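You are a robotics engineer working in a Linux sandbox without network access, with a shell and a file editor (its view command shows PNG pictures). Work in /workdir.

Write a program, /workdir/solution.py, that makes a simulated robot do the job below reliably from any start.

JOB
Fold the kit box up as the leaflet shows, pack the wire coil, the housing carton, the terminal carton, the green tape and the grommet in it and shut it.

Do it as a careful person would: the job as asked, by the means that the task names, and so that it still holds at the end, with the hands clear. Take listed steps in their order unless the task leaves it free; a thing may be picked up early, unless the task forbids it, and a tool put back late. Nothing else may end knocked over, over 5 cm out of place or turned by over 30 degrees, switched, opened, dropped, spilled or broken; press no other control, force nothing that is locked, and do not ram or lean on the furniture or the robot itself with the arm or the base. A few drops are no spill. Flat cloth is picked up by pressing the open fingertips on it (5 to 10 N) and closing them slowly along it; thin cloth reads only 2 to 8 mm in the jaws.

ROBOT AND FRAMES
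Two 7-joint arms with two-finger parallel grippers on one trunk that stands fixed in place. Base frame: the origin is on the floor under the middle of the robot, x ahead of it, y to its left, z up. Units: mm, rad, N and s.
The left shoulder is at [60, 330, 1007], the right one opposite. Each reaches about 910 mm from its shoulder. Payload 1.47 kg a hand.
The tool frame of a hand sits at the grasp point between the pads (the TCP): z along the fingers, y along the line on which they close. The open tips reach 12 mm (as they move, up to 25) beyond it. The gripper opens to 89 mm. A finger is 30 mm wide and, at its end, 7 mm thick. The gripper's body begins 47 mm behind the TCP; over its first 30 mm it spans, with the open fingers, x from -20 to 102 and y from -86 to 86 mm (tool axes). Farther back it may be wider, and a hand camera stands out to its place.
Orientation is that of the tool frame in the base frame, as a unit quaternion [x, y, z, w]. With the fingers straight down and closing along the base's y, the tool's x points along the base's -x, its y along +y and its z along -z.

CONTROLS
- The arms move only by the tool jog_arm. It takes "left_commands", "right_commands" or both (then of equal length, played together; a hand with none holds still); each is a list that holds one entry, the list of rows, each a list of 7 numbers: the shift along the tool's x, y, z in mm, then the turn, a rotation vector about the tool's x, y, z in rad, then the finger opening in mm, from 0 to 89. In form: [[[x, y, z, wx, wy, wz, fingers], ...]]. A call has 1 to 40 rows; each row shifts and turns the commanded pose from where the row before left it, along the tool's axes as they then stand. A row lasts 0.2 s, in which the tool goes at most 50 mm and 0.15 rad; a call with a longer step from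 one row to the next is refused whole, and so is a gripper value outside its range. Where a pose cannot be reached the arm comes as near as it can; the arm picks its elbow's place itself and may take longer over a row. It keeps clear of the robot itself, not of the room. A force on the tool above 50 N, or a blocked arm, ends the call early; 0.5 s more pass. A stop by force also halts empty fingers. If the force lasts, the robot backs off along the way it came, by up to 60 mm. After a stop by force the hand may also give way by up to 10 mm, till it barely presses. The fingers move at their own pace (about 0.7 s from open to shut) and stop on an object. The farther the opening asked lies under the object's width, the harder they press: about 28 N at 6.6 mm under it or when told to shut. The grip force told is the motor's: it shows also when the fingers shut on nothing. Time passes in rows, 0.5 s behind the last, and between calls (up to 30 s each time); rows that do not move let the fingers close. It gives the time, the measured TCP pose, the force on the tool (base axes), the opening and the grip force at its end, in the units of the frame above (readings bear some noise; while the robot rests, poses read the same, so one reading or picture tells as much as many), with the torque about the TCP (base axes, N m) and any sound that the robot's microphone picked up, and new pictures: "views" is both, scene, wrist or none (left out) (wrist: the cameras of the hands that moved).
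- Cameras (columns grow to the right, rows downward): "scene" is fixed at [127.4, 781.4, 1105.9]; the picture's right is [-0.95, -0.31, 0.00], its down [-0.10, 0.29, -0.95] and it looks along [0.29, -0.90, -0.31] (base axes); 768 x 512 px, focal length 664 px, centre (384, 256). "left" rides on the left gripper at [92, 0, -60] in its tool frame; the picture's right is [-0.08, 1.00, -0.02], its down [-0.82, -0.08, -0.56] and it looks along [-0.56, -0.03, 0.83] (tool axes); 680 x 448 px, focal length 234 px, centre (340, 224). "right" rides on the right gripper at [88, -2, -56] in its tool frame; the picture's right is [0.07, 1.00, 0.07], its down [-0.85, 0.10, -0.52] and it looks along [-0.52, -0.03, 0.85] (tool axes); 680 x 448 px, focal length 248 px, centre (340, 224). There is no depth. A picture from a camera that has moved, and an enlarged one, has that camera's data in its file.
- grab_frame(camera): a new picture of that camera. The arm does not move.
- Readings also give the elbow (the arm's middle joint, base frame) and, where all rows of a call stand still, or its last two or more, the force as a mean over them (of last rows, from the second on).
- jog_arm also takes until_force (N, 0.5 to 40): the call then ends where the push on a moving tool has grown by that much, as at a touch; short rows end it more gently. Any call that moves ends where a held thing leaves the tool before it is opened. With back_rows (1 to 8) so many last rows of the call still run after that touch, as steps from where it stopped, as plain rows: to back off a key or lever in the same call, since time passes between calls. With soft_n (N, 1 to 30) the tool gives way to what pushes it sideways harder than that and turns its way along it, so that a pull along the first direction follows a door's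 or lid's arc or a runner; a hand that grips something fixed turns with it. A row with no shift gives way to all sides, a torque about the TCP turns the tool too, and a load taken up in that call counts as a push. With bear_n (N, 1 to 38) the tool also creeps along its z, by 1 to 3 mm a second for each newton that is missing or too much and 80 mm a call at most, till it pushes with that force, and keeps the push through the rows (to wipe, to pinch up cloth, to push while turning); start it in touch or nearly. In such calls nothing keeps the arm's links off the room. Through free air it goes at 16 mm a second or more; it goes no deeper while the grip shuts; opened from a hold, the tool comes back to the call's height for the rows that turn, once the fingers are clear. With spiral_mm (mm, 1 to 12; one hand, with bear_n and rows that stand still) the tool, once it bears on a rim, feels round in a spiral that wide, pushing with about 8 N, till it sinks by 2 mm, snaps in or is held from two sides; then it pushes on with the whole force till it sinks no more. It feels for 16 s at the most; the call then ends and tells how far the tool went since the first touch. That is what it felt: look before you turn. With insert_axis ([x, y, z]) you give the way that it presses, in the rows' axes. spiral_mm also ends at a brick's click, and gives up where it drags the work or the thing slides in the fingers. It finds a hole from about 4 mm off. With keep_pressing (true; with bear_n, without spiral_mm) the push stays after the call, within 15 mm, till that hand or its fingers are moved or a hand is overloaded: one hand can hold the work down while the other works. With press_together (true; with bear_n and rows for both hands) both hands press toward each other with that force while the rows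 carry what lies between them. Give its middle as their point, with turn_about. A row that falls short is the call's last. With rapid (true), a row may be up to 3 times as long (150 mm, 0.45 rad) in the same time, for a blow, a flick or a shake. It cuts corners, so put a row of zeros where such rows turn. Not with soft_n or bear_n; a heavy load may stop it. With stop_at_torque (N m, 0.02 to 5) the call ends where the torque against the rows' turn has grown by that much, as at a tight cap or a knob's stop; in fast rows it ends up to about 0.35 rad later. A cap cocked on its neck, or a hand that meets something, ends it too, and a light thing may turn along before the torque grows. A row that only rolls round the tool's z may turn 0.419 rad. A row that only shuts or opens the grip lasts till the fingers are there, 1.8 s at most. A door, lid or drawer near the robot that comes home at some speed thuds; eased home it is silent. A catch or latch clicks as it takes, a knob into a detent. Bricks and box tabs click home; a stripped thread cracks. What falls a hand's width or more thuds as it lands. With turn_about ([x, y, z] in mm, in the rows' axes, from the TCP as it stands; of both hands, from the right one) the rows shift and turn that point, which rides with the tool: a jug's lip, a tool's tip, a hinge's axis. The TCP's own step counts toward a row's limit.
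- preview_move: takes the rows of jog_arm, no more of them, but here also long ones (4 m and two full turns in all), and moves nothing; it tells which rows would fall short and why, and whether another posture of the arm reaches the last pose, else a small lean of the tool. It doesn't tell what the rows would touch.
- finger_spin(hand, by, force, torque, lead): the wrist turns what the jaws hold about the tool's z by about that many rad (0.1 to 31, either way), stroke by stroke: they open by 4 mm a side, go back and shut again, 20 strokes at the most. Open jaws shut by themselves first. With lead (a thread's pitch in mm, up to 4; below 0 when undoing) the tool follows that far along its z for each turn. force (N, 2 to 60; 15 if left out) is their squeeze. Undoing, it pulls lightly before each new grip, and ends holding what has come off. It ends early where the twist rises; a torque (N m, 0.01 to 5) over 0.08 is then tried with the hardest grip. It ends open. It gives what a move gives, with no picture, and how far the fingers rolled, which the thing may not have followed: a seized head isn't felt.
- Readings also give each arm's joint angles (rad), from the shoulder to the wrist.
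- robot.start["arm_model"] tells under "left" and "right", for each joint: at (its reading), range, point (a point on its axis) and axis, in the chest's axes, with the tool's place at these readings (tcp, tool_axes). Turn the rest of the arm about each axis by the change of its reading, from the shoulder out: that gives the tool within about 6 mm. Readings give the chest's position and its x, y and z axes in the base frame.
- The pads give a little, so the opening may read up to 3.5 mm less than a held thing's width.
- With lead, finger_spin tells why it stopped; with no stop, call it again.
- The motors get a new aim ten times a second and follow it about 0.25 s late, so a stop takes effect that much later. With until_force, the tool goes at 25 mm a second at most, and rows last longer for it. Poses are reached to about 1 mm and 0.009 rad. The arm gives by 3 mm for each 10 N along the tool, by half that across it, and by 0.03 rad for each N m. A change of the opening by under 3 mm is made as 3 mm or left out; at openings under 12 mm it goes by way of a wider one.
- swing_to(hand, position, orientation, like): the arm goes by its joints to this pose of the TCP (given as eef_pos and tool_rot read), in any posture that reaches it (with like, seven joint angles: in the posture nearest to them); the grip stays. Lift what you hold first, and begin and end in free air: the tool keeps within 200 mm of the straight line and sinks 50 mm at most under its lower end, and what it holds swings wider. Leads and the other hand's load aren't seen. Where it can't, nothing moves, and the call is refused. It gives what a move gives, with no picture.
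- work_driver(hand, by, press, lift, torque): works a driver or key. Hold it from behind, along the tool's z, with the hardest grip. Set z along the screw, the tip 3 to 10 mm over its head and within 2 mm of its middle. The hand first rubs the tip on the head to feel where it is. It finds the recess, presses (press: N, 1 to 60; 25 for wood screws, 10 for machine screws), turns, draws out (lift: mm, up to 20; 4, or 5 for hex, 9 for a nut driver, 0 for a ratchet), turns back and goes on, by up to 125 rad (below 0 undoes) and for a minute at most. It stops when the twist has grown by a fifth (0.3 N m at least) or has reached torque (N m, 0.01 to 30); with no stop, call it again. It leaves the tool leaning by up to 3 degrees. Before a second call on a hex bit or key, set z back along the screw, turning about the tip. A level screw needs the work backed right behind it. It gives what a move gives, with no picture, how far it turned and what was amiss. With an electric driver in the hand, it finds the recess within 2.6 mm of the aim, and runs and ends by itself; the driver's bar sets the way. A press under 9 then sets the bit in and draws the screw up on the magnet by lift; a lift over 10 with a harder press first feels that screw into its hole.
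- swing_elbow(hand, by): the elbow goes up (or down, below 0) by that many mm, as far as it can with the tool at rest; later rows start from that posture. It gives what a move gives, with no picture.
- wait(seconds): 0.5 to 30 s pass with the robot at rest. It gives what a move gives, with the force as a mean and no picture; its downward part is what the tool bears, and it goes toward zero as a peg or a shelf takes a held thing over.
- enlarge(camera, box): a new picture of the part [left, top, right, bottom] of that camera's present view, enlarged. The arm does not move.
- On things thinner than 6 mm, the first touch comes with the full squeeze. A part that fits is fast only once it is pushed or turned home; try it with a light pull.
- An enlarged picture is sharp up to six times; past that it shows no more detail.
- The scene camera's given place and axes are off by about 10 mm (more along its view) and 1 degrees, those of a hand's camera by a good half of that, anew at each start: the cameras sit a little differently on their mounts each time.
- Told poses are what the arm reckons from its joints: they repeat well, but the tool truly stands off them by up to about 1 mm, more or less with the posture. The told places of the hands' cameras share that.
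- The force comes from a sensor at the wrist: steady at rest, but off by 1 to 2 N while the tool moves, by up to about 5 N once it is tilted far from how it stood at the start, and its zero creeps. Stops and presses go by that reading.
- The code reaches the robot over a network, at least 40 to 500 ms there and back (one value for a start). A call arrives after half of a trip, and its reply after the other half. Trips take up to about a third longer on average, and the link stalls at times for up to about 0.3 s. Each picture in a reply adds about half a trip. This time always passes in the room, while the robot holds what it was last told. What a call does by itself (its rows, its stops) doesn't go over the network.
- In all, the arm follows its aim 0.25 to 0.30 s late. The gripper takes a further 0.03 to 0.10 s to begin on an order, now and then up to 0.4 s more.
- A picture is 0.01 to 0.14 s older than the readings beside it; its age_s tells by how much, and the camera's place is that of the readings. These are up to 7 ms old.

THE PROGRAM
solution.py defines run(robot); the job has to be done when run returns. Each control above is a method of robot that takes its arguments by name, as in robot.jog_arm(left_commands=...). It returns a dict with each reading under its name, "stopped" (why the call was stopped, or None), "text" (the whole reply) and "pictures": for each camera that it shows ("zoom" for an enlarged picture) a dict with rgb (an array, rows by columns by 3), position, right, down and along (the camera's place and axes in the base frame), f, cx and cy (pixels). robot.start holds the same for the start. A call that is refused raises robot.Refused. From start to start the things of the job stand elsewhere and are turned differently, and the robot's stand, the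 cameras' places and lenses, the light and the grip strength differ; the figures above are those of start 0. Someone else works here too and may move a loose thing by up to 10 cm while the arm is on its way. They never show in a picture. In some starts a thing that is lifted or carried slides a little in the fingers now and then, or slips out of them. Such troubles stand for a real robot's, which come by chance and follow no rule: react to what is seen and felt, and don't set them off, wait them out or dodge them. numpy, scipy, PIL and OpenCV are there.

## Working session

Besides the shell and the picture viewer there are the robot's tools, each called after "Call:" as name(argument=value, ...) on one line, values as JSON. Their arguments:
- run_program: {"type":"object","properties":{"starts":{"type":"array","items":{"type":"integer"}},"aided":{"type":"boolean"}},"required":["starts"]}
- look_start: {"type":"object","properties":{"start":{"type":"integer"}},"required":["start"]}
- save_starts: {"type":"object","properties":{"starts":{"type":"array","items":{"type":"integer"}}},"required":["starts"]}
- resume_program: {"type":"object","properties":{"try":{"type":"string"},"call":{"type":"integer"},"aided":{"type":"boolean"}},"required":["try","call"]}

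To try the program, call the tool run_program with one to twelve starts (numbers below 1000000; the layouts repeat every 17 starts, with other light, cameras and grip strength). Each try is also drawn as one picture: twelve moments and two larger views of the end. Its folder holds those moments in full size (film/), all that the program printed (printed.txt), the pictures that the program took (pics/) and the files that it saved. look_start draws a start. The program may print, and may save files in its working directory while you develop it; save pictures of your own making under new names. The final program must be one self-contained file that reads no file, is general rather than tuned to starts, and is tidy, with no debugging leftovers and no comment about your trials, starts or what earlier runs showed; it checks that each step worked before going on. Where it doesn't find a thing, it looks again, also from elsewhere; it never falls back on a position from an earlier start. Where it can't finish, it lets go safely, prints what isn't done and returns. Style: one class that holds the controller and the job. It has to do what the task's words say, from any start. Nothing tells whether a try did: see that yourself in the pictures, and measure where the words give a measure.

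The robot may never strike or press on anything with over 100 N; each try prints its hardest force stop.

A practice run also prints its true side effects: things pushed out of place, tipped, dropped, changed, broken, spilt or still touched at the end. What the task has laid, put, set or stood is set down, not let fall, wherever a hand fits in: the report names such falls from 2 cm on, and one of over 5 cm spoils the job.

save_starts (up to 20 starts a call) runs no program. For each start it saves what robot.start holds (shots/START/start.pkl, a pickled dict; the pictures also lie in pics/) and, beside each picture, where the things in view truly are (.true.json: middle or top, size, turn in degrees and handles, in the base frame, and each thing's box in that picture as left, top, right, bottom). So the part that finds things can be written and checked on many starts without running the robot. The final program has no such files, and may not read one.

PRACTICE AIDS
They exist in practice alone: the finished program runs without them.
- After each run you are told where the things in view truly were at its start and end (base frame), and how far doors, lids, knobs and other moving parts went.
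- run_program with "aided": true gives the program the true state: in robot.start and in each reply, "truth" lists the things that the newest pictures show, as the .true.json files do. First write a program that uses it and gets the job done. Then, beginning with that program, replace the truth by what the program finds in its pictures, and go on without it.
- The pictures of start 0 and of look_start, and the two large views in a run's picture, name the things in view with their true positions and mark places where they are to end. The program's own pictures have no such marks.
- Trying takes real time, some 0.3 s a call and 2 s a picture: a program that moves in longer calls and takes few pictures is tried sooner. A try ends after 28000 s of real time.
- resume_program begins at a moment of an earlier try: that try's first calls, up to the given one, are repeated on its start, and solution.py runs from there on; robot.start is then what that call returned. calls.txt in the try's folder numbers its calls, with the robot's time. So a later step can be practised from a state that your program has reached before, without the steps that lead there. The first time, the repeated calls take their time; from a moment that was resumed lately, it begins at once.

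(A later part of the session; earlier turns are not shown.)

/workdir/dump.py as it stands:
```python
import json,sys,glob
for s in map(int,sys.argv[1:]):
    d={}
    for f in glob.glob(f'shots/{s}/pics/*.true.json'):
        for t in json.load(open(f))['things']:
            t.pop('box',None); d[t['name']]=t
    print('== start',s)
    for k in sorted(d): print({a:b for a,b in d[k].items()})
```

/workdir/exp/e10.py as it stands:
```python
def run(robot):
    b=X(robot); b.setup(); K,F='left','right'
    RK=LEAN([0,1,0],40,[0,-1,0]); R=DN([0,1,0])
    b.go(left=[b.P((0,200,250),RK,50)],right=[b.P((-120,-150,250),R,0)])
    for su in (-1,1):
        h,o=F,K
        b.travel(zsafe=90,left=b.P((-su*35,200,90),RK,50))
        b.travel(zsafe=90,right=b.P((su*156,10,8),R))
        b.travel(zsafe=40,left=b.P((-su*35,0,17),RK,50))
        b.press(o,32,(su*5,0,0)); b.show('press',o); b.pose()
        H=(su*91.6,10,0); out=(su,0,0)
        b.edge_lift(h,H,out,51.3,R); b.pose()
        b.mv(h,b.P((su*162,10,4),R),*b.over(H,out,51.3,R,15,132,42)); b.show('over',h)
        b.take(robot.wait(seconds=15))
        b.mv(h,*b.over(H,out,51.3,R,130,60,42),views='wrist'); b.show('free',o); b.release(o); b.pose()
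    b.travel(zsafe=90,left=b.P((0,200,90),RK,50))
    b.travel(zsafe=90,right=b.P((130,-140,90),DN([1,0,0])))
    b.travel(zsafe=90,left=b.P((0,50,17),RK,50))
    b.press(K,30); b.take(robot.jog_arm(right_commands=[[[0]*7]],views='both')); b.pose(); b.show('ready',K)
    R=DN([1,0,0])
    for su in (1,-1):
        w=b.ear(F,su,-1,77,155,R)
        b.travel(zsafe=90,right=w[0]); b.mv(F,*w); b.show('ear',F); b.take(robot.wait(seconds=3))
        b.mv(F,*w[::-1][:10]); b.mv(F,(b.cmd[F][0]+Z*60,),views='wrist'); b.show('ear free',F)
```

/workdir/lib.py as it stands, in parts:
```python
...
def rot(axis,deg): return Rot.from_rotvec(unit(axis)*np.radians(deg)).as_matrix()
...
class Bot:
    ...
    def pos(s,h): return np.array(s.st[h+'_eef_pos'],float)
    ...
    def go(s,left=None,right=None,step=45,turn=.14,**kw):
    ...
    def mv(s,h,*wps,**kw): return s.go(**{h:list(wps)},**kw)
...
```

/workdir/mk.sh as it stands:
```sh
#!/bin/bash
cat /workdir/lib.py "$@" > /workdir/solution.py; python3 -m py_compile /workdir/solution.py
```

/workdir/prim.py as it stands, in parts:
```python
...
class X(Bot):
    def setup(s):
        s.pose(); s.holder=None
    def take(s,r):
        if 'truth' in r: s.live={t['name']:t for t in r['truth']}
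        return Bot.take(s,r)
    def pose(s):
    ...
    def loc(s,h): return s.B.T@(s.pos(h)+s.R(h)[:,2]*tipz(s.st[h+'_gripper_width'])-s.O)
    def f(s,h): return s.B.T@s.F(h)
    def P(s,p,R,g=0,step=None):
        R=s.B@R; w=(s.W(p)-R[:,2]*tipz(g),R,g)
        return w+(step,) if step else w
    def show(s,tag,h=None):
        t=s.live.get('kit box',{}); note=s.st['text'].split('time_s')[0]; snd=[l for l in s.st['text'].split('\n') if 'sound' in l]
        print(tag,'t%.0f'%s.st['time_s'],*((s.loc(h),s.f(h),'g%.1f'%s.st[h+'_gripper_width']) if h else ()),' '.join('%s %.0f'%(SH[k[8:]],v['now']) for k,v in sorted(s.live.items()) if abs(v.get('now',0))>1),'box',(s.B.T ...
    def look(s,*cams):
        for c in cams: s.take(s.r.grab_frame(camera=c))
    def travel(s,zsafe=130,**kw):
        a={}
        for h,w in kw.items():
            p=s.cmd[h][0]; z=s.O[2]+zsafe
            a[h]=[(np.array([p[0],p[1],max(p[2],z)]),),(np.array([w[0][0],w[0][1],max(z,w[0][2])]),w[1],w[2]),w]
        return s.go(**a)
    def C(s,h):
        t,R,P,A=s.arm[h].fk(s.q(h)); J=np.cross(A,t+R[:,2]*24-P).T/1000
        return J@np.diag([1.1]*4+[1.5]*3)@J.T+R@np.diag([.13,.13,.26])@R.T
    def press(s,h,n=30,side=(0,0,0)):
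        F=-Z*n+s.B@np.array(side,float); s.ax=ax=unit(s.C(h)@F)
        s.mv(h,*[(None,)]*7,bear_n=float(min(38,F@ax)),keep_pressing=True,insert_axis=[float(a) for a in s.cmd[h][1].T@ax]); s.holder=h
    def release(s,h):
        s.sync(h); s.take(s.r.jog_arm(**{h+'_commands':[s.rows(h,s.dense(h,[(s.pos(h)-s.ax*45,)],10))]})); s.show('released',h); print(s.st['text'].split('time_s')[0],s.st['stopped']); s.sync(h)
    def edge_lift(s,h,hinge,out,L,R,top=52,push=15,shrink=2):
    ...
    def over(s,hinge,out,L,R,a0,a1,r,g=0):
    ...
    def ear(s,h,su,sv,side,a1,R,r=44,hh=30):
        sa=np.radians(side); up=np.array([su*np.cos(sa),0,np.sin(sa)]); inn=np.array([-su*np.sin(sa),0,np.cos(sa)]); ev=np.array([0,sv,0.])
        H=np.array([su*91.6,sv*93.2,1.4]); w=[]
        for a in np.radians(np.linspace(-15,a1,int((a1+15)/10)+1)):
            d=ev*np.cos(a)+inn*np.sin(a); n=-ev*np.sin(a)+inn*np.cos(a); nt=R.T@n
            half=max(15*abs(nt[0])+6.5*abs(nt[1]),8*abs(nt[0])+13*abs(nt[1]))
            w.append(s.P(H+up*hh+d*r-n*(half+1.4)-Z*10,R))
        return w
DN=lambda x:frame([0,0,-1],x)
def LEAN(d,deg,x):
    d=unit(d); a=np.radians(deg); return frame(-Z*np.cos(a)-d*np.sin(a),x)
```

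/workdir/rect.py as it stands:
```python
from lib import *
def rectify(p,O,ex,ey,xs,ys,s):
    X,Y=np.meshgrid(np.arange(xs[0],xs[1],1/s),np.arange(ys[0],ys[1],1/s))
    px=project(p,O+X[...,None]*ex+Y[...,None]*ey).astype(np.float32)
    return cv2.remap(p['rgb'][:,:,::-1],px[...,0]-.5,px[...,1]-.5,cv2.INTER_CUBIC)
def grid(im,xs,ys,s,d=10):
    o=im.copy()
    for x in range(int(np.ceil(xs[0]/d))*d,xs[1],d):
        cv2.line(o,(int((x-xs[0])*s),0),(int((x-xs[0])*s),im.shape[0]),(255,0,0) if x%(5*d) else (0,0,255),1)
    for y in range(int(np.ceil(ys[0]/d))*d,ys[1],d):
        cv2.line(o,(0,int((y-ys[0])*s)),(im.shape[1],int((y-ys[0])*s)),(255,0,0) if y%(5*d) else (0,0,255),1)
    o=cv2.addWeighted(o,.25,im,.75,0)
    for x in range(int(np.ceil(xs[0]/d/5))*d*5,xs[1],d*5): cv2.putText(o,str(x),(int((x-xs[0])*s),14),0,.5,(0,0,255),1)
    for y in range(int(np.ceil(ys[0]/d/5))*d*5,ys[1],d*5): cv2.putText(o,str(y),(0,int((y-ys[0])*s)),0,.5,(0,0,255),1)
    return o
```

Call:
resume_program(try="021_start6", call=62, aided=true)

```text
start 6: the program ran to its end; ended at 174 s after 7 calls; force stops 1, the hardest at 60 N; side effects: kit box is still touched; kit box front is still touched; kit box inner is still touched; picture: runs/022_start6/film.png
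truly, at the start (base frame, mm): kit box middle [480.0, -121.0, 743.0], turned -10.0 degrees; wire coil middle [689.0, -198.0, 750.0]; kit box inside top [480.0, -120.0, 744.0], turned -10.0 degrees; housing carton middle [555.0, 378.0, 756.0], turned 58.0 degrees; terminal carton middle [589.0, -448.0, 755.0], turned 42.0 degrees; green tape middle [369.0, -362.0, 750.0], turned 28.0 degrees; grommet middle [632.0, 497.0, 754.0], turned 156.0 degrees; kit box front wall middle [458.0, -242.0, 743.0], turned to -0.0 degrees (shut 90.0, open 0.0); kit box left front ear middle [343.0, -221.0, 743.0], turned to -0.0 degrees (shut 90.0, open 0.0); kit box wall top middle [453.0, -270.0, 743.0], turned to -0.0 degrees (shut 90.0, open 0.0); kit box inner wall middle [448.0, -298.0, 743.0], turned to 0.0 degrees (shut 90.0, open 0.0); kit box left side middle [364.0, -100.0, 743.0], turned to 0.0 degrees (shut 90.0, open 0.0); kit box left lid wing middle [418.0, 137.0, 743.0], turned to 0.0 degrees (shut 90.0, open 0.0); kit box left back ear middle [386.0, 19.0, 743.0], turned to 0.0 degrees (shut 90.0, open 0.0); kit box right front ear middle [573.0, -263.0, 743.0], turned to -0.0 degrees (shut 90.0, open 0.0); kit box right side middle [595.0, -142.0, 743.0], turned to 0.0 degrees (shut 90.0, open 0.0)
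truly, at the end (base frame, mm): kit box middle [484.0, -116.0, 743.0], turned -10.0 degrees; kit box inside top [484.0, -115.0, 744.0], turned -10.0 degrees; housing carton middle [555.0, 378.0, 756.0], turned 58.0 degrees; terminal carton middle [589.0, -448.0, 755.0], turned 42.0 degrees; green tape middle [369.0, -362.0, 750.0], turned 28.0 degrees; grommet middle [632.0, 497.0, 754.0], turned 156.0 degrees; kit box wall top middle [468.0, -208.0, 797.0], turned to 7.5 degrees (shut 90.0, open 0.0); kit box inner wall middle [472.0, -183.0, 798.0], turned to 84.7 degrees (shut 90.0, open 0.0); kit box front wall middle [467.0, -210.0, 768.0], turned to 92.7 degrees (shut 90.0, open 0.0); kit box back wall middle [505.0, 4.0, 743.0], turned to 0.0 degrees (shut 90.0, open 0.0); kit box right front ear middle [536.0, -213.0, 773.0], turned to 104.2 degrees (shut 90.0, open 0.0); kit box left front ear middle [402.0, -188.0, 773.0], turned to 105.5 degrees (shut 90.0, open 0.0); kit box left back ear middle [411.0, 20.0, 768.0], turned to 0.0 degrees (shut 90.0, open 0.0); kit box left side middle [389.0, -100.0, 768.0], turned to 79.4 degrees (shut 90.0, open 0.0); kit box right back ear middle [600.0, -13.0, 768.0], turned to 0.0 degrees (shut 90.0, open 0.0); kit box right side middle [579.0, -133.0, 768.0], turned to 79.3 degrees (shut 90.0, open 0.0)
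truly, parts that move: kit box front wall turns from 90 (shut) to 0 (open) degrees: -0 at the start, -0.1 to 93.6 on the way, 92.7 at the end; kit box left front ear turns from 90 (shut) to 0 (open) degrees: -0 at the start, -0 to 107 on the way, 105.5 at the end; kit box wall top turns from 90 (shut) to 0 (open) degrees: -0 at the start, -2.5 to 10.7 on the way, 7.5 at the end; kit box inner wall turns from 90 (shut) to 0 (open) degrees: 0 at the start, 0 to 116.3 on the way, 84.7 at the end; kit box left side turns from 90 (shut) to 0 (open) degrees: 0 at the start, 0 to 79.4 on the way, 79.4 at the end; kit box left lid wing turns from 90 (shut) to 0 (open) degrees: 0 at the start, 0 to 0 on the way, 0 at the end; kit box left back ear turns from 90 (shut) to 0 (open) degrees: 0 at the start, 0 to 0 on the way, 0 at the end; kit box right front ear turns from 90 (shut) to 0 (open) degrees: -0 at the start, -0 to 105.2 on the way, 104.2 at the end
a t168 [  0.7 -83.3  62.1] [-1.1 -0.1  5.2] g60.5 FW 91 in 67 lfe 100 LS 73 rfe 98 top 5 box [ 0. -0.  2.] -11.0 0
s t169 [  1.1 -79.3  57. ] [-3.8  0.3 14. ] g59.1 FW 93 in 70 lfe 104 LS 74 rfe 102 top 6 box [ 0. -0.  2.] -11.0 0
s t170 [  1.  -76.5  53.1] [-7.5 -1.2 22.2] g57.0 FW 94 in 74 lfe 106 LS 76 rfe 104 top 7 box [ 0. -0.  2.] -11.0 0
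s t172 [  1.2 -73.3  49.6] [-9.   0.8 29.4] g55.6 FW 94 in 79 lfe 107 LS 78 rfe 105 top 8 box [ 0. -0.  2.] -11.0 0
s t173 [  1.5 -71.1  46.9] [-12.4   1.1  41.1] g53.9 FW 93 in 81 lfe 107 LS 79 rfe 105 top 10 box [ 0. -0.  2.] -11.0 0
SHORT right [ 5.2  3.3 23.2] []
```

```bash
cd /workdir
for r in 012 013 014; do echo == $r; cut -c1-220 runs/${r}_start7/printed.txt | tail -22; done
```

```text
== 012
push 90 ([94.6], 94.7) M 155 | free ([46.7], 46.7) M -2 | 
push 90 ([95.0], 95.1) M 153 | free ([49.3], 49.3) M -12 | 
push 90 ([95.8], 96.0) M 146 | held ([96.4], 96.4) M 119 | free ([56.1], 56.1) M -11 | 
push 130 ([128.6], 128.7) M 137 | free ([65.3], 65.3) M -11 | 
push 155 ([143.6], 143.9) M 614 | free ([41.1], 41.1) M -139 | 
push 172 ([152.1], 153.8) M 1055 | free ([82.6], 82.6) M -7 | 
push 172 ([160.1], 160.2) M 699 | held ([160.4], 160.4) M 663 | free ([96.1], 96.1) M 2 | 
later ([96.1], 96.1) M -13 | 
== 013
[ 0.6  0.3 -0.   2.4  0.   0.5  2.1] [ 0.7  1.2 -0.2  0.9  0.2  1.1  0.6]
push t17 [-146.8    0.1    0. ] [-8.8 -0.5  6. ] g0.0  box [ 1. -0.  1.] 3.0 0
push t18 [-143.5    0.1    0.1] [-14.1  -2.5   8.6] g0.0  box [ 4. -2.  1.] 3.0 0
push t19 [-141.4    0.7    0.1] [-17.8  -2.5  11.3] g0.0  box [ 5. -2.  1.] 3.0 0
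lifted t22 [-117.9   -0.5   41.3] [-11.9  -3.2   8.8] g0.0 LS 55 box [ 7. -2.  1.] 3.0 0
free t24 LS 24 box [ 7. -2.  1.] 3.0 0
over t27 [-119.3    1.1   35. ] [-5.3 -0.2  3. ] g0.0 LS 75 box [0. 0. 1.] 3.0 0
held t43 [-118.8    1.    34.8] [-4.  -0.1  2.6] g0.0 LS 75 box [0. 0. 1.] 3.0 0
free t45 LS 43 box [0. 0. 1.] 3.0 0
long way round right
press t49 [-159.5   -2.3   89.9] [ 0.1 -0.   0.2] g88.8 LS 43 box [ 0. -0.  1.] 3.0 0
[ 0.6  1.2 -0.2  0.5  0.2  1.4  1. ] [ 0.6  0.1 -0.   2.3  0.   0.7  1.5]
push t56 [ 67.   20.8 133.3] [ 0.2 -0.   0.4] g0.0 LS 43 box [ 0. -0.  1.] 3.0 0
push t58 [ 65.3  26.6 132.4] [0.2 0.2 0.1] g0.0 LS 43 box [ 0. -0.  1.] 3.0 0
push t59 [ 62.8  32.2 132.1] [ 0.2  0.1 -0.2] g0.0 LS 43 box [ 0. -0.  1.] 3.0 0
push t60 [ 61.8  37.4 131.6] [ 0.1 -0.   0.2] g0.0 LS 43 box [ 0. -0.  1.] 3.0 0
lifted t63 [ 52.2  62.5 173.5] [ 0.3 -0.   0.1] g0.0 LS 43 box [ 0. -0.  1.] 3.0 0
free t66 LS 43 box [ 0. -0.  1.] 3.0 0
over t70 [ 36.9 103.6  98.4] [ 0.3 -0.1  0.3] g0.0 LS 43 box [ 0. -0.  1.] 3.0 0
held t86 [ 37.  103.7  98.2] [ 0.3 -0.   0.3] g0.0 LS 43 box [ 0. -0.  1.] 3.0 0
free t88 LS 43 box [ 0. -0.  1.] 3.0 0
ready t94 LS 43 box [ 0. -0.  1.] 3.0 0
== 014
left_mean force: [2.7, 3.43, 28.93]
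left_still pressing with: 30
left_ft_torque: [0.09, 0.32, -0.12]
left_gripper_width: 90.1
left_grip_force: 3.2
left_joint angles: [0.681, 1.166, -0.159, 0.874, 0.166, 1.087, 0.595]
left_elbow: [290.0, 153.7, 1075.0]
right_eef_pos: [470.3, -84.3, 791.9]
right_tool_rot: [0.728, -0.686, 0.0, 0.001]
right_ft_force: [-4.0, -0.3, 2.6]
right_mean force: [-4.45, -0.37, 2.59]
right_ft_torque: [-0.03, 0.02, -0.02]
right_gripper_width: 0.0
right_grip_force: 22.2
right_joint angles: [0.597, 0.309, -0.058, 2.204, 0.028, 0.632, 2.03]
right_elbow: [177.0, -254.0, 1269.9]
chest position: [-0.6, 0.1, 1007.0]
chest axes: [[1.0, 0.0, 0.0007], [0.0, 1.0, -0.0001], [-0.0007, 0.0001, 1.0]]
{'stopped': None, 'text': 'right hand would fall short: row 1, 2, 3, 4, 5, 6 (row 1: the arm would meet the other arm; short by 10.0 mm and 0.0 rad; no clear posture reaches the last pose from here; it does with the tool
{'stopped': None, 'text': 'right hand would fall short: row 1, 2, 3, 4, 5, 6 (row 1: the arm would meet the other arm; short by 10.0 mm and 0.0 rad; no clear posture reaches the last pose from here; it does with the tool
{'stopped': None, 'text': 'right hand would fall short: row 1, 2, 3, 4, 5, 6, 7, 8, 9, 10 (row 1: the arm would meet the other arm; short by 10.0 mm and 0.0 rad; no clear posture reaches the last pose from here; it does 
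{'stopped': None, 'text': 'every row is in reach', 'every row is in reach': '', 'pictures': {}}
```

```bash
cd /workdir && cat > /tmp/a.py <<'E'
import sys; sys.path.insert(0,'/workdir')
from rect import *
import json
def load(f):
    p={k:np.array(v) if isinstance(v,list) else v for k,v in json.load(open(f[:-4]+'.json')).items()}; p['rgb']=cv2.imread(f)[:,:,::-1]; return p
p=load('runs/002_start5/pics/010_zoom.png'); print({k:v for k,v in p.items() if k!='rgb'})
E
python3 /tmp/a.py; python3 dump.py 5 | grep "'kit box'"
```

```text
{'position': array([ 280.1, -214.7, 1841.8]), 'right': array([ 0.7, -0.7,  0. ]), 'down': array([-0.7, -0.6, -0.3]), 'along': array([ 0.2,  0.2, -1. ]), 'f': 1918.4, 'cx': -2.8, 'cy': 17.1, 'age_s': 0.049}
{'name': 'kit box', 'centre': [552.0, -131.0, 741.0], 'size': [183.0, 193.0, 3.0], 'yaw': 1.0, 'tilt': 0, 'foot_top_z': [740.0, 743.0]}
```

```bash
cd /workdir && head -14 runs/019_start6/calls.txt | tail -5; cat > exp/e13.py <<'E'
def run(robot):
    b=X(robot); b.look('scene'); b.setup(); K,F='left','right'; b.g['left']=50; b.g['right']=0
    R=DN([0,1,0]); su=-1; H=(su*91.6,10,0); out=(su,0,0); a=130
    b.take(robot.jog_arm(right_commands=[[[0]*7]],views='both'))
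    for c in (138,146,154,162,170):
        b.mv(F,*b.over(H,out,51.3,R,a,c,42)); a=c; b.show('over %d'%c,F)
        if b.f(F)[2]>22: break
    for i in range(2): b.take(robot.wait(seconds=5)); b.show('held',F)
    b.mv(F,*b.over(H,out,51.3,R,a,70,42)); b.show('free',F)
    for i in range(2): b.take(robot.wait(seconds=15)); b.show('later',F)
E
./mk.sh prim.py exp/e13.py
cat >> /tmp/a.py <<'E'
B=rot([0,0,1],1); O=np.array([552,-131,743.])
im=rectify(p,O,B[:,0],B[:,1],(-10,190),(-230,-50),5); cv2.imwrite('v/a.png',grid(im,(-10,190),(-230,-50),5))
E
python3 /tmp/a.py
```

```text
10 19.4 s jog_arm
11 23.4 s jog_arm
12 39.0 s wait
13 41.6 s jog_arm
14 43.2 s jog_arm
{'position': array([ 280.1, -214.7, 1841.8]), 'right': array([ 0.7, -0.7,  0. ]), 'down': array([-0.7, -0.6, -0.3]), 'along': array([ 0.2,  0.2, -1. ]), 'f': 1918.4, 'cx': -2.8, 'cy': 17.1, 'age_s': 0.049}
```

Call:
resume_program(try="019_start6", call=11, aided=true)

```text
start 6: the program ran to its end; ended at 76 s after 12 calls; force stops 0; side effects: kit box is still touched; picture: runs/023_start6/film.png
truly, at the start (base frame, mm): kit box middle [480.0, -121.0, 743.0], turned -10.0 degrees; wire coil middle [689.0, -198.0, 750.0]; kit box inside top [480.0, -120.0, 744.0], turned -10.0 degrees; housing carton middle [555.0, 378.0, 756.0], turned 58.0 degrees; terminal carton middle [589.0, -448.0, 755.0], turned 42.0 degrees; green tape middle [369.0, -362.0, 750.0], turned 28.0 degrees; grommet middle [632.0, 497.0, 754.0], turned 156.0 degrees; kit box front wall middle [458.0, -242.0, 743.0], turned to -0.0 degrees (shut 90.0, open 0.0); kit box left front ear middle [343.0, -221.0, 743.0], turned to -0.0 degrees (shut 90.0, open 0.0); kit box wall top middle [453.0, -270.0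, 743.0], turned to -0.0 degrees (shut 90.0, open 0.0); kit box inner wall middle [448.0, -298.0, 743.0], turned to 0.0 degrees (shut 90.0, open 0.0); kit box left side middle [364.0, -100.0, 743.0], turned to 0.0 degrees (shut 90.0, open 0.0); kit box left lid wing middle [418.0, 137.0, 743.0], turned to 0.0 degrees (shut 90.0, open 0.0); kit box left back ear middle [386.0, 19.0, 743.0], turned to 0.0 degrees (shut 90.0, open 0.0); kit box right front ear middle [573.0, -263.0, 743.0], turned to -0.0 degrees (shut 90.0, open 0.0); kit box right side middle [595.0, -142.0, 743.0], turned to 0.0 degrees (shut 90.0, open 0.0)
truly, at the end (base frame, mm): kit box middle [483.0, -122.0, 743.0], turned -11.0 degrees; wire coil middle [689.0, -198.0, 750.0]; kit box inside top [483.0, -120.0, 744.0], turned -11.0 degrees; housing carton middle [555.0, 378.0, 756.0], turned 58.0 degrees; terminal carton middle [589.0, -448.0, 755.0], turned 42.0 degrees; green tape middle [369.0, -362.0, 750.0], turned 28.0 degrees; grommet middle [632.0, 497.0, 754.0], turned 156.0 degrees; kit box left side middle [395.0, -105.0, 768.0], turned to 95.9 degrees (shut 90.0, open 0.0); kit box right side middle [598.0, -143.0, 743.0], turned to 0.0 degrees (shut 90.0, open 0.0); kit box left back ear middle [397.0, 10.0, 770.0], turned to -44.0 degrees (shut 90.0, open 0.0); kit box back wall middle [505.0, -1.0, 743.0], turned to 0.0 degrees (shut 90.0, open 0.0); kit box left front ear middle [354.0, -214.0, 770.0], turned to -44.0 degrees (shut 90.0, open 0.0); kit box right back ear middle [620.0, -23.0, 743.0], turned to 0.0 degrees (shut 90.0, open 0.0); kit box front wall middle [460.0, -242.0, 743.0], turned to 0.0 degrees (shut 90.0, open 0.0); kit box right front ear middle [575.0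, -264.0, 743.0], turned to 0.0 degrees (shut 90.0, open 0.0); kit box wall top middle [455.0, -270.0, 743.0], turned to -0.0 degrees (shut 90.0, open 0.0)
truly, parts that move: kit box front wall turns from 90 (shut) to 0 (open) degrees: -0 at the start, -0 to -0 on the way, 0 at the end; kit box left front ear turns from 90 (shut) to 0 (open) degrees: -0 at the start, -77.4 to -0 on the way, -44 at the end; kit box wall top turns from 90 (shut) to 0 (open) degrees: -0 at the start, -0 to -0 on the way, -0 at the end; kit box inner wall turns from 90 (shut) to 0 (open) degrees: 0 at the start, 0 to 0 on the way, 0 at the end; kit box left side turns from 90 (shut) to 0 (open) degrees: 0 at the start, 0 to 160.5 on the way, 95.9 at the end; kit box left lid wing turns from 90 (shut) to 0 (open) degrees: 0 at the start, 0 to 0 on the way, 0 at the end; kit box left back ear turns from 90 (shut) to 0 (open) degrees: 0 at the start, -77.3 to 0 on the way, -44 at the end; kit box right front ear turns from 90 (shut) to 0 (open) degrees: -0 at the start, -0 to -0 on the way, 0 at the end
over 138 t26 [-70.8  10.5  28.5] [-6.3  0.7  2. ] g0.0 lbe -3 lfe -3 LS 136 box [0. 0. 2.] -10.0 0
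over 146 t27 [-68.4  10.5  26. ] [-9.9 -0.1  5. ] g0.0 lbe -12 lfe -12 LS 141 box [0. 0. 2.] -10.0 0
over 154 t28 [-65.7  10.4  23.2] [-13.9  -2.5   9.5] g0.0 lbe -23 lfe -23 LS 145 box [0. 0. 2.] -10.0 0
over 162 t29 [-64.   10.4  20.2] [-16.3  -3.9  14.9] g0.0 lbe -40 lfe -40 LS 151 box [0. 0. 2.] -10.0 0
over 170 t30 [-60.9  10.9  15.6] [-16.7  -5.2  17.3] g0.0 lbe -73 lfe -74 LS 160 box [0. 0. 2.] -10.0 0
held t36 [-60.3  11.   15.3] [-13.4  -3.1  14.2] g0.0 lbe -77 lfe -77 LS 160 box [1. 0. 2.] -11.0 0
held t42 [-59.9  11.4  15.3] [-12.8  -2.3  14. ] g0.0 lbe -77 lfe -77 LS 160 box [1. 0. 2.] -11.0 0
free t45 [-121.5   10.3   33.1] [0.4 0.1 0.2] g0.0 lbe -44 lfe -44 LS 96 box [1. 0. 2.] -11.0 0
later t60 [-121.3   10.2   32.9] [ 0.5 -0.   0.2] g0.0 lbe -44 lfe -44 LS 96 box [1. 0. 2.] -11.0 0
later t76 [-121.3   10.2   32.9] [ 0.5 -0.   0.2] g0.0 lbe -44 lfe -44 LS 96 box [ 1. -1.  2.] -11.0 0
```

View /workdir/v/a.png

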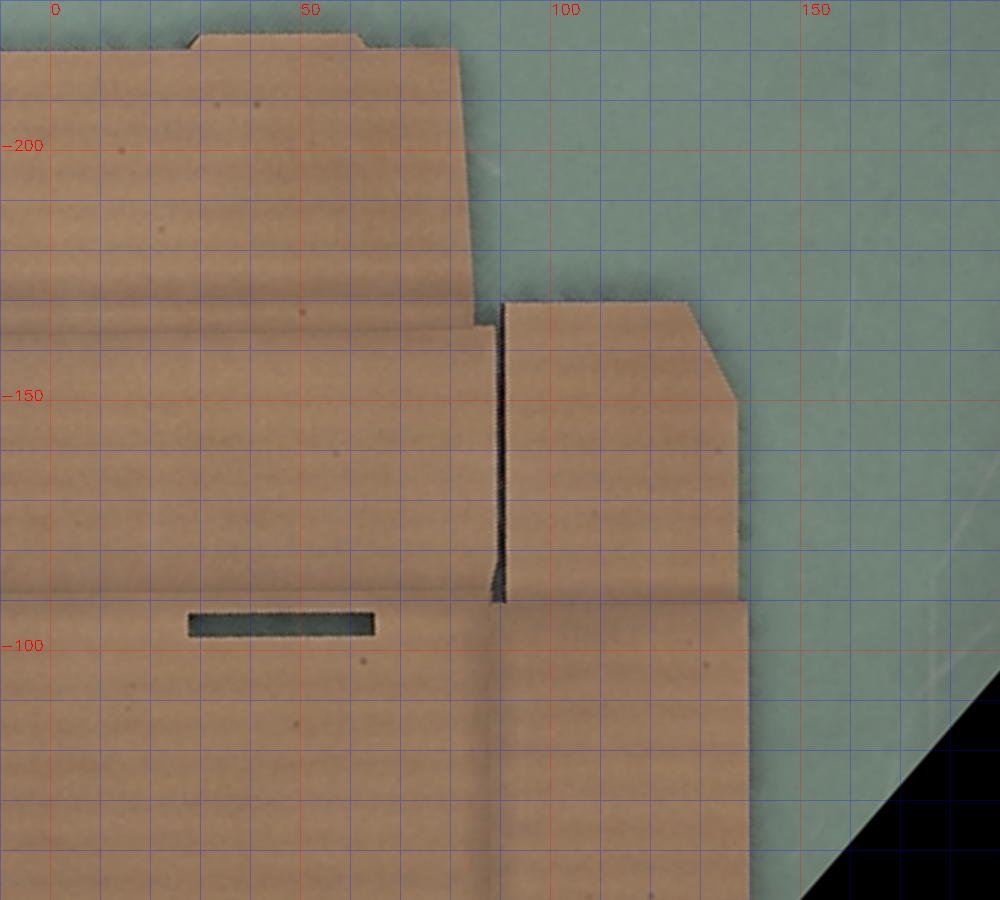

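```bash
cd /workdir
python3 - <<'E'
s=open('prim.py').read()
s=s.replace("np.linspace(-15,a1,int((a1+15)/10)+1)","np.linspace(-35,a1,int((a1+35)/14)+1)")
s=s.replace("""if abs(v.get('now',0))>1),'box',(s.B.T@(np.array(t['centre'])-s.O)).round(),t['yaw'],t['tilt'],*snd)""","""if 'now' in v and abs(v['now']-s.last.get(k,0))>1.5),*(('box',(s.B.T@(np.array(t['centre'])-s.O)).round(),t['yaw'],t['tilt']) if t and (np.linalg.norm(np.array(t['centre'])-s.O)>3 or t['tilt']) else ()),*snd); s.last.update({k:v['now'] for k,v in s.live.items() if 'now' in v and abs(v['now']-s.last.get(k,0))>1.5})""")
s=s.replace("s.pose(); s.holder=None","s.pose(); s.holder=None; s.last={}")
open('prim.py','w').write(s)
E
cat > steps.py <<'E'
K,F='left','right'
RK=LEAN([0,1,0],40,[0,-1,0])
def sides(b):
    R=DN([0,1,0])
    b.go(left=[b.P((0,200,250),RK,50)],right=[b.P((-120,-150,250),R,0)])
    for su in (-1,1):
        b.travel(zsafe=90,left=b.P((-su*35,200,90),RK,50))
        b.travel(zsafe=90,right=b.P((su*156,10,8),R))
        b.travel(zsafe=40,left=b.P((-su*35,0,17),RK,50))
        b.press(K,32,(su*5,0,0)); b.pose()
        H=(su*91.6,10,0); out=(su,0,0)
        b.edge_lift(F,H,out,51.3,R); b.pose()
        b.mv(F,b.P((su*162,10,4),R),*b.over(H,out,51.3,R,15,157,42)); b.show('over',F)
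        b.take(b.r.wait(seconds=10))
        b.mv(F,*b.over(H,out,51.3,R,157,70,42)[::2],views='wrist'); b.show('free'); b.release(K); b.pose()
def front_ears(b):
    b.travel(zsafe=90,left=b.P((0,200,90),RK,50))
    b.travel(zsafe=90,right=b.P((130,-140,90),DN([1,0,0])))
    b.travel(zsafe=90,left=b.P((0,50,17),RK,50))
    b.press(K,30); b.take(b.r.jog_arm(right_commands=[[[0]*7]],views='both')); b.pose()
    R=DN([1,0,0])
    for su in (1,-1):
        w=b.ear(F,su,-1,88,155,R)
        b.travel(zsafe=70,right=w[0]); b.mv(F,*w); b.show('ear',F); b.take(b.r.wait(seconds=2))
        b.mv(F,*w[::-1][:7],(w[-7][0]+Z*60,)); b.show('ear free')
def front(b):
    R=DN([1,0,0]); H=(0,-147.7,0); out=(0,-1,0)
    b.travel(zsafe=70,right=b.P((0,-215,8),R),)
    b.edge_lift(F,H,out,55.3,R)
    b.mv(F,b.P((0,-222,4),R),*b.over(H,out,55.3,R,15,115,42)); b.show('over',F)
    b.mv(F,b.P((0,-165,75),R),b.P((0,-165,75),R,65),(None,),(None,)); b.show('rest',F); b.pose()
    b.mv(F,b.P((0,-165,20),R,65),b.P((0,-151,20),R,40),b.P((0,-151,20),R,0),(None,),(None,)); b.show('pinch',F)
    b.mv(F,*[b.P((0,-96.7-54*np.cos(a),20+54*np.sin(a)),R,0) for a in np.radians(np.arange(7.5,91,7.5))]); b.show('raise',F)
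    b.take(b.r.wait(seconds=3))
    g=60; o=g/2+6.5
    b.mv(F,b.P((0,-110,75),R,g),(None,),(None,),b.P((0,-125,125),R,g)); b.show('rest',F)
    T=lambda v,z:b.P((0,v-o,z),R,g)
    b.mv(F,T(-200,125),T(-200,20))
    w=[T(-96.7-(52*np.cos(a)+1.4*np.sin(a)+6.5),np.clip(52*np.sin(a)-15,6,40)) for a in np.radians(np.arange(37.5,91,7.5))]
    b.mv(F,*w,step=20); b.show('up',F)
    r=40
    b.mv(F,T(-100,92),*[T(-98+(r+6)*np.sin(a),53+r*np.cos(a)+2*np.sin(a)) for a in np.radians([15,30,45])],step=15); b.show('roll',F)
def roll(b):
    b.pose()
    Rt=lambda t:LEAN([0,-1,0],t,[1,0,0])
    ey=lambda t:np.array([0,np.cos(np.radians(t)),np.sin(np.radians(t))])
    Ld=lambda v,z,g,t:b.P(np.array([0,v,z])-ey(t)*g/2,Rt(t),g)
    S=lambda v,z,g,t:b.P(np.array([0,v,z])+ey(t)*g/2,Rt(t),g)
    b.mv(F,Ld(-68,84,60,20),Ld(-58,70,60,20)); b.show('a',F)
    for a in [(-56,60,58,20),(-55,52,54,20),(-55,44,52,20),(-58,35,48,20),(-62,27,42,16),(-68,20,33,12),(-76,17,24,8),(-84,16,15,3)]:
        b.mv(F,Ld(*a),(None,),step=5); b.show('s',F)
        if np.linalg.norm(b.F(F))>30: b.look(F); return
    b.look(F)
    b.mv(F,S(-94,14,0,0),(None,),(None,)); b.show('sq',F)
    b.look(F)
    b.mv(F,S(-110,14,30,0),(None,),S(-110,70,30,0)); b.show('open',F)
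    b.look(F)
E
cat > exp/r.py <<'E'
def run(robot):
    b=X(robot); b.setup()
    sides(b); front_ears(b); front(b); roll(b)
E
./mk.sh prim.py steps.py exp/r.py
```

```text
(no output)
```

Call:
run_program(starts=[6], aided=true)

```text
start 6: the program ran to its end; ended at 152 s after 69 calls; force stops 0; side effects: kit box is still touched; kit box inner is still touched; picture: runs/024_start6/film.png
truly, at the start (base frame, mm): kit box middle [480.0, -121.0, 743.0], turned -10.0 degrees; wire coil middle [689.0, -198.0, 750.0]; kit box inside top [480.0, -120.0, 744.0], turned -10.0 degrees; housing carton middle [555.0, 378.0, 756.0], turned 58.0 degrees; terminal carton middle [589.0, -448.0, 755.0], turned 42.0 degrees; green tape middle [369.0, -362.0, 750.0], turned 28.0 degrees; grommet middle [632.0, 497.0, 754.0], turned 156.0 degrees; kit box front wall middle [458.0, -242.0, 743.0], turned to -0.0 degrees (shut 90.0, open 0.0); kit box left front ear middle [343.0, -221.0, 743.0], turned to -0.0 degrees (shut 90.0, open 0.0); kit box wall top middle [453.0, -270.0, 743.0], turned to -0.0 degrees (shut 90.0, open 0.0); kit box inner wall middle [448.0, -298.0, 743.0], turned to 0.0 degrees (shut 90.0, open 0.0); kit box left side middle [364.0, -100.0, 743.0], turned to 0.0 degrees (shut 90.0, open 0.0); kit box left lid wing middle [418.0, 137.0, 743.0], turned to 0.0 degrees (shut 90.0, open 0.0); kit box left back ear middle [386.0, 19.0, 743.0], turned to 0.0 degrees (shut 90.0, open 0.0); kit box right front ear middle [573.0, -263.0, 743.0], turned to -0.0 degrees (shut 90.0, open 0.0); kit box right side middle [595.0, -142.0, 743.0], turned to 0.0 degrees (shut 90.0, open 0.0)
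truly, at the end (base frame, mm): kit box middle [483.0, -119.0, 743.0], turned -10.0 degrees; wire coil middle [689.0, -198.0, 750.0]; kit box inside top [483.0, -118.0, 744.0], turned -10.0 degrees; housing carton middle [555.0, 378.0, 756.0], turned 58.0 degrees; terminal carton middle [589.0, -448.0, 755.0], turned 42.0 degrees; green tape middle [369.0, -362.0, 750.0], turned 28.0 degrees; grommet middle [632.0, 497.0, 754.0], turned 156.0 degrees; kit box inner wall middle [465.0, -217.0, 801.0], turned to 74.8 degrees (shut 90.0, open 0.0); kit box wall top middle [461.0, -240.0, 790.0], turned to 28.2 degrees (shut 90.0, open 0.0); kit box back wall middle [505.0, 1.0, 743.0], turned to 0.0 degrees (shut 90.0, open 0.0); kit box front wall middle [463.0, -227.0, 765.0], turned to 59.1 degrees (shut 90.0, open 0.0); kit box right front ear middle [529.0, -225.0, 771.0], turned to 85.8 degrees (shut 90.0, open 0.0); kit box right back ear middle [601.0, -18.0, 768.0], turned to -8.6 degrees (shut 90.0, open 0.0); kit box right side middle [575.0, -137.0, 768.0], turned to 85.5 degrees (shut 90.0, open 0.0); kit box left back ear middle [390.0, 22.0, 743.0], turned to 0.0 degrees (shut 90.0, open 0.0); kit box left side middle [368.0, -98.0, 743.0], turned to 0.1 degrees (shut 90.0, open 0.0)
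truly, parts that move: kit box front wall turns from 90 (shut) to 0 (open) degrees: -0 at the start, -0 to 90.9 on the way, 59.1 at the end; kit box left front ear turns from 90 (shut) to 0 (open) degrees: -0 at the start, -0 to -0 on the way, 0 at the end; kit box wall top turns from 90 (shut) to 0 (open) degrees: -0 at the start, -2.4 to 56.7 on the way, 28.2 at the end; kit box inner wall turns from 90 (shut) to 0 (open) degrees: 0 at the start, 0 to 122.7 on the way, 74.8 at the end; kit box left side turns from 90 (shut) to 0 (open) degrees: 0 at the start, 0 to 0.1 on the way, 0.1 at the end; kit box left lid wing turns from 90 (shut) to 0 (open) degrees: 0 at the start, 0 to 0 on the way, 0 at the end; kit box left back ear turns from 90 (shut) to 0 (open) degrees: 0 at the start, 0 to 0 on the way, 0 at the end; kit box right front ear turns from 90 (shut) to 0 (open) degrees: -0 at the start, -21.4 to 152.2 on the way, 85.8 at the end
push t15 [-147.2    9.8    1.4] [-10.   -1.    1.6] g0.0 
push t16 [-144.9   10.1    1.4] [-13.1  -0.2   3. ] g0.0 
push t17 [-144.4   10.2    1.4] [-16.5  -0.1   4.3] g0.0 
lifted t20 [-118.8   10.2   31.5] [0.2 0.1 0.4] g0.0  box [ 4. -0.  2.] -10.0 0
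free t21  box [ 4. -0.  2.] -10.0 0
over t25 [-60.9  11.3  20.5] [-2.5 -1.1  4. ] g0.0 
free t38 
released t39 [37.2 -2.9 24.9] [ 0.  -0.1 -0.4] g40.9 
 stopped in row 5 (left hand): the held thing left the tool; the commanded pose is now the measured one
push t53 [148.5  10.8   1.9] [12.1 -1.7  7.3] g0.0 
push t54 [146.2  10.7   1.7] [18.   0.5  3.4] g0.0 
lifted t56 [129.5  10.5  38.3] [14.8  0.4  8.7] g0.0 RS 47
free t57 RS 19
over t62 [69.4  9.9 26.6] [10.4 -1.   7.5] g0.0 rbe -11 rfe -11 RS 141
free t74 rbe -9 rfe -9 RS 85
released t76 [-34.8   2.   12.9] [-0.9  0.3  1.8] g49.3 
 stopped in row 3 (left hand): the held thing left the tool; the commanded pose is now the measured one
ear t91 [ 56.8 -60.   21.7] [-0.6 -0.   0.4] g0.0 rfe 152 RS 82
ear free t97 rfe 86
ear t103 [-57.6 -60.1  21.7] [0.3 0.3 0.3] g0.0 
ear free t108 
push t112 [   0.5 -208.2    1.3] [ -0.  -13.6   3.3] g0.0 
lifted t115 [   0.8 -191.3   36.5] [ -2.8 -16.1  11.8] g0.0 in 33 top 12
free t116 in 12 top -1
over t120 [   0.8 -139.7   37.7] [-4.   2.2  8.7] g0.0 in 118 top 5
rest t121 [   0.6 -165.1   75.1] [0.3 0.3 0.3] g65.1 in 58 top 1
pinch t124 [   0.3 -154.    19.4] [ 0.8 -6.1  1.2] g2.8 in 86 top 4
raise t127 [  0.3 -96.5  76.9] [-1.8 -3.1  7.8] g3.1 FW 90 in 3 rfe 90 top -2
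rest t132 [   0.3 -125.2  124. ] [-0.2  0.1  0.2] g59.5 FW 48 in 27 rfe 86 top 1
up t137 [   0.2 -141.2   36.5] [ 1.3 -2.2 -0.7] g59.1 FW 90 in 37 rfe 90
roll t139 [   0.3 -102.4   82.3] [ 0.3 -0.8  1. ] g59.5 FW 86 in 57 top 4
a t140 [  0.1 -85.6  60.2] [ 0.2 -0.5  1.8] g59.8 FW 90 in 70 top 6
s t141 [ -0.1 -82.8  50.1] [1.6 0.1 2.4] g57.0 in 84
s t142 [ -0.1 -80.   43.7] [ 0.  -0.6  2.3] g54.2 in 91 rfe 93 top 9
s t144 [  0.7 -78.8  37.3] [-0.8 -0.6  4.8] g51.4 in 99 rfe 91
s t145 [  1.  -78.7  31.7] [-1.3  0.5  9.5] g48.6 in 104 top 12
s t146 [  1.4 -78.4  28.9] [-2.6  3.5 14.2] g43.8 in 108 top 16
s t147 [  1.4 -80.   25.6] [-5.   3.3 19.6] g37.4 in 111 rfe 90 RS 84 top 23
s t148 [  1.5 -82.6  22.2] [-2.6  6.1 13.1] g31.1 in 114 top 31
s t149 [  1.7 -86.5  19.6] [-1.3  4.8  8.8] g23.1 in 117 RS 86 top 40
sq t150 [  1.7 -93.3  16.2] [-1.6  1.   7.4] g9.1 in 123 top 56
open t152 [  0.2 -94.8  69.3] [0.4 0.1 0.8] g30.1 FW 59 in 75 rfe 86 top 28
```

```bash
cd /workdir && tail -6 runs/024_start6/calls.txt; cat > exp/r.py <<'E'
def run(robot):
    b=X(robot); b.look(F); b.setup(); b.g[K]=50; b.g[F]=0; b.show('start',F)
    p=b.pos(F)
    for d in (3,6,9,12,15,18):
        b.mv(F,(p-Z*d,),(None,),step=3); b.last={}; b.show('down',F)
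        if b.F(F)[2]>38: break
    b.look(F)
    b.mv(F,(b.pos(F),None,30),(None,),(None,),(p+Z*60,)); b.show('open',F)
E
./mk.sh prim.py steps.py exp/r.py
```

```text
64 149.0 s jog_arm
65 149.1 s grab_frame
66 150.5 s jog_arm
67 150.5 s grab_frame
68 152.1 s jog_arm
69 152.2 s grab_frame
```

Call:
resume_program(try="024_start6", call=66, aided=true)

```text
start 6: the program ran to its end; ended at 158 s after 9 calls; force stops 0; side effects: kit box is still touched; picture: runs/025_start6/film.png
truly, at the start (base frame, mm): kit box middle [480.0, -121.0, 743.0], turned -10.0 degrees; wire coil middle [689.0, -198.0, 750.0]; kit box inside top [480.0, -120.0, 744.0], turned -10.0 degrees; housing carton middle [555.0, 378.0, 756.0], turned 58.0 degrees; terminal carton middle [589.0, -448.0, 755.0], turned 42.0 degrees; green tape middle [369.0, -362.0, 750.0], turned 28.0 degrees; grommet middle [632.0, 497.0, 754.0], turned 156.0 degrees; kit box front wall middle [458.0, -242.0, 743.0], turned to -0.0 degrees (shut 90.0, open 0.0); kit box left front ear middle [343.0, -221.0, 743.0], turned to -0.0 degrees (shut 90.0, open 0.0); kit box wall top middle [453.0, -270.0, 743.0], turned to -0.0 degrees (shut 90.0, open 0.0); kit box inner wall middle [448.0, -298.0, 743.0], turned to 0.0 degrees (shut 90.0, open 0.0); kit box left side middle [364.0, -100.0, 743.0], turned to 0.0 degrees (shut 90.0, open 0.0); kit box left lid wing middle [418.0, 137.0, 743.0], turned to 0.0 degrees (shut 90.0, open 0.0); kit box left back ear middle [386.0, 19.0, 743.0], turned to 0.0 degrees (shut 90.0, open 0.0); kit box right front ear middle [573.0, -263.0, 743.0], turned to -0.0 degrees (shut 90.0, open 0.0); kit box right side middle [595.0, -142.0, 743.0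], turned to 0.0 degrees (shut 90.0, open 0.0)
truly, at the end (base frame, mm): kit box middle [483.0, -119.0, 743.0], turned -10.0 degrees; wire coil middle [689.0, -198.0, 750.0]; kit box inside top [483.0, -118.0, 744.0], turned -10.0 degrees; housing carton middle [555.0, 378.0, 756.0], turned 58.0 degrees; terminal carton middle [589.0, -448.0, 755.0], turned 42.0 degrees; green tape middle [369.0, -362.0, 750.0], turned 28.0 degrees; grommet middle [632.0, 497.0, 754.0], turned 156.0 degrees; kit box inner wall middle [464.0, -223.0, 801.0], turned to 69.2 degrees (shut 90.0, open 0.0); kit box wall top middle [460.0, -246.0, 787.0], turned to 33.4 degrees (shut 90.0, open 0.0); kit box back wall middle [505.0, 1.0, 743.0], turned to 0.0 degrees (shut 90.0, open 0.0); kit box front wall middle [463.0, -230.0, 763.0], turned to 52.0 degrees (shut 90.0, open 0.0); kit box right front ear middle [529.0, -225.0, 770.0], turned to 85.8 degrees (shut 90.0, open 0.0); kit box right back ear middle [601.0, -18.0, 768.0], turned to -8.6 degrees (shut 90.0, open 0.0); kit box right side middle [575.0, -136.0, 768.0], turned to 85.6 degrees (shut 90.0, open 0.0); kit box left back ear middle [390.0, 22.0, 743.0], turned to 0.0 degrees (shut 90.0, open 0.0); kit box left side middle [368.0, -98.0, 743.0], turned to 0.1 degrees (shut 90.0, open 0.0)
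truly, parts that move: kit box front wall turns from 90 (shut) to 0 (open) degrees: -0 at the start, -0 to 90.9 on the way, 52 at the end; kit box left front ear turns from 90 (shut) to 0 (open) degrees: -0 at the start, -0 to -0 on the way, 0 at the end; kit box wall top turns from 90 (shut) to 0 (open) degrees: -0 at the start, -2.4 to 61.7 on the way, 33.4 at the end; kit box inner wall turns from 90 (shut) to 0 (open) degrees: 0 at the start, 0 to 122.7 on the way, 69.2 at the end; kit box left side turns from 90 (shut) to 0 (open) degrees: 0 at the start, 0 to 0.1 on the way, 0.1 at the end; kit box left lid wing turns from 90 (shut) to 0 (open) degrees: 0 at the start, 0 to 0 on the way, 0 at the end; kit box left back ear turns from 90 (shut) to 0 (open) degrees: 0 at the start, 0 to 0 on the way, 0 at the end; kit box right front ear turns from 90 (shut) to 0 (open) degrees: -0 at the start, -21.4 to 152.2 on the way, 85.8 at the end
start t150 [  1.5 -93.3  16.2] [-1.6  1.   7.4] g9.1 FW 91 in 123 rbe -9 rfe 90 RS 88 top 57
down t152 [  1.5 -93.3  16. ] [-2.7 -1.9 15.3] g9.1 FW 90 in 121 rbe -9 rfe 90 RS 88 top 58
down t153 [  1.6 -93.2  15.9] [-5.8 -3.5 23.5] g9.1 FW 90 in 121 rbe -9 rfe 90 RS 88 top 59
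down t154 [  1.9 -93.2  14.4] [-6.9 -4.  27.2] g9.1 FW 90 in 120 rbe -9 rfe 90 RS 88 top 60
down t155 [  2.5 -93.2  12. ] [-6.7 -3.7 27.3] g9.1 FW 90 in 119 rbe -9 rfe 90 RS 88 top 60
down t156 [  3.6 -93.3   9.1] [-5.6 -3.4 28. ] g9.1 FW 90 in 119 rbe -9 rfe 90 RS 88 top 61
down t157 [  3.9 -93.3   6.7] [-4.5 -4.3 28.1] g9.1 FW 90 in 118 rbe -9 rfe 90 RS 88 top 62
open t158 [  0.  -94.5  72.8] [0.1 0.4 0. ] g30.4 FW 52 in 69 rfe 86 RS 86 top 33
```

```bash
cd /workdir
head -9 runs/024_start6/calls.txt | tail -5; cat > exp/r.py <<'E'
def run(robot):
    b=X(robot); b.look('scene'); b.setup(); b.g[K]=50; b.g[F]=0
    out=np.array([-1.,0,0]); L=51.3; h=F
    cfg=[('y0',DN([0,1,0]),0,6.5),('y+3',LEAN(-out,3,[0,1,0]),0,6.5),('y-3',LEAN(out,3,[0,1,0]),0,6.5),('pad5',LEAN(out,5,[0,1,0]),70,-35),('pad12',LEAN(out,12,[0,1,0]),60,-29.4),('x+2',LEAN(-out,2,[1,0,0]),0,15.5),('x0',DN([1,0,0]),0,15.5)]
    for name,R,g,off in cfg:
        b.pose(); hinge=np.array([-91.6,0,0])
        def at(d,z,st=None,F=None):
            w=b.P(hinge+out*(d+off)+Z*z,R,g,st)
            return w if F is None else (w[0]-b.C(h)@b.B@F,)+w[1:]
        z0=max(0,-off*np.sqrt(1-R[2,2]**2))
        b.mv(h,at(L+9,25),(None,),(None,)); b.mv(h,at(L+5,5+z0)); b.mv(h,at(L+5,-6,1.5),until_force=2); zt=b.loc(h)[2]
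        b.mv(h,at(L+5,zt,F=Z*4),at(L,zt,3,F=Z*4+out*3),at(L-2,zt,4,F=Z*3+out*17)); print(name,'zt %.1f'%zt,b.loc(h)[[0,2]],b.f(h)[[0,2]],end=' | ')
        for a in np.radians([3,6,9,12]):
            b.mv(h,at(L*np.cos(a)-2,zt+L*np.sin(a),F=out*17))
            th=b.live['kit box left side']['now']; print('%.1f slip %.1f'%(th,b.loc(h)[2]-zt-L*np.sin(np.radians(th))),b.f(h)[[0,2]],end=' ')
        b.mv(h,at(L+9,12,6)); print('rest',b.live['kit box left side']['now'])
E
./mk.sh prim.py steps.py exp/r.py
```

```text
5 11.6 s jog_arm
6 13.2 s jog_arm
7 14.8 s jog_arm
8 16.5 s jog_arm
9 17.3 s jog_arm
```

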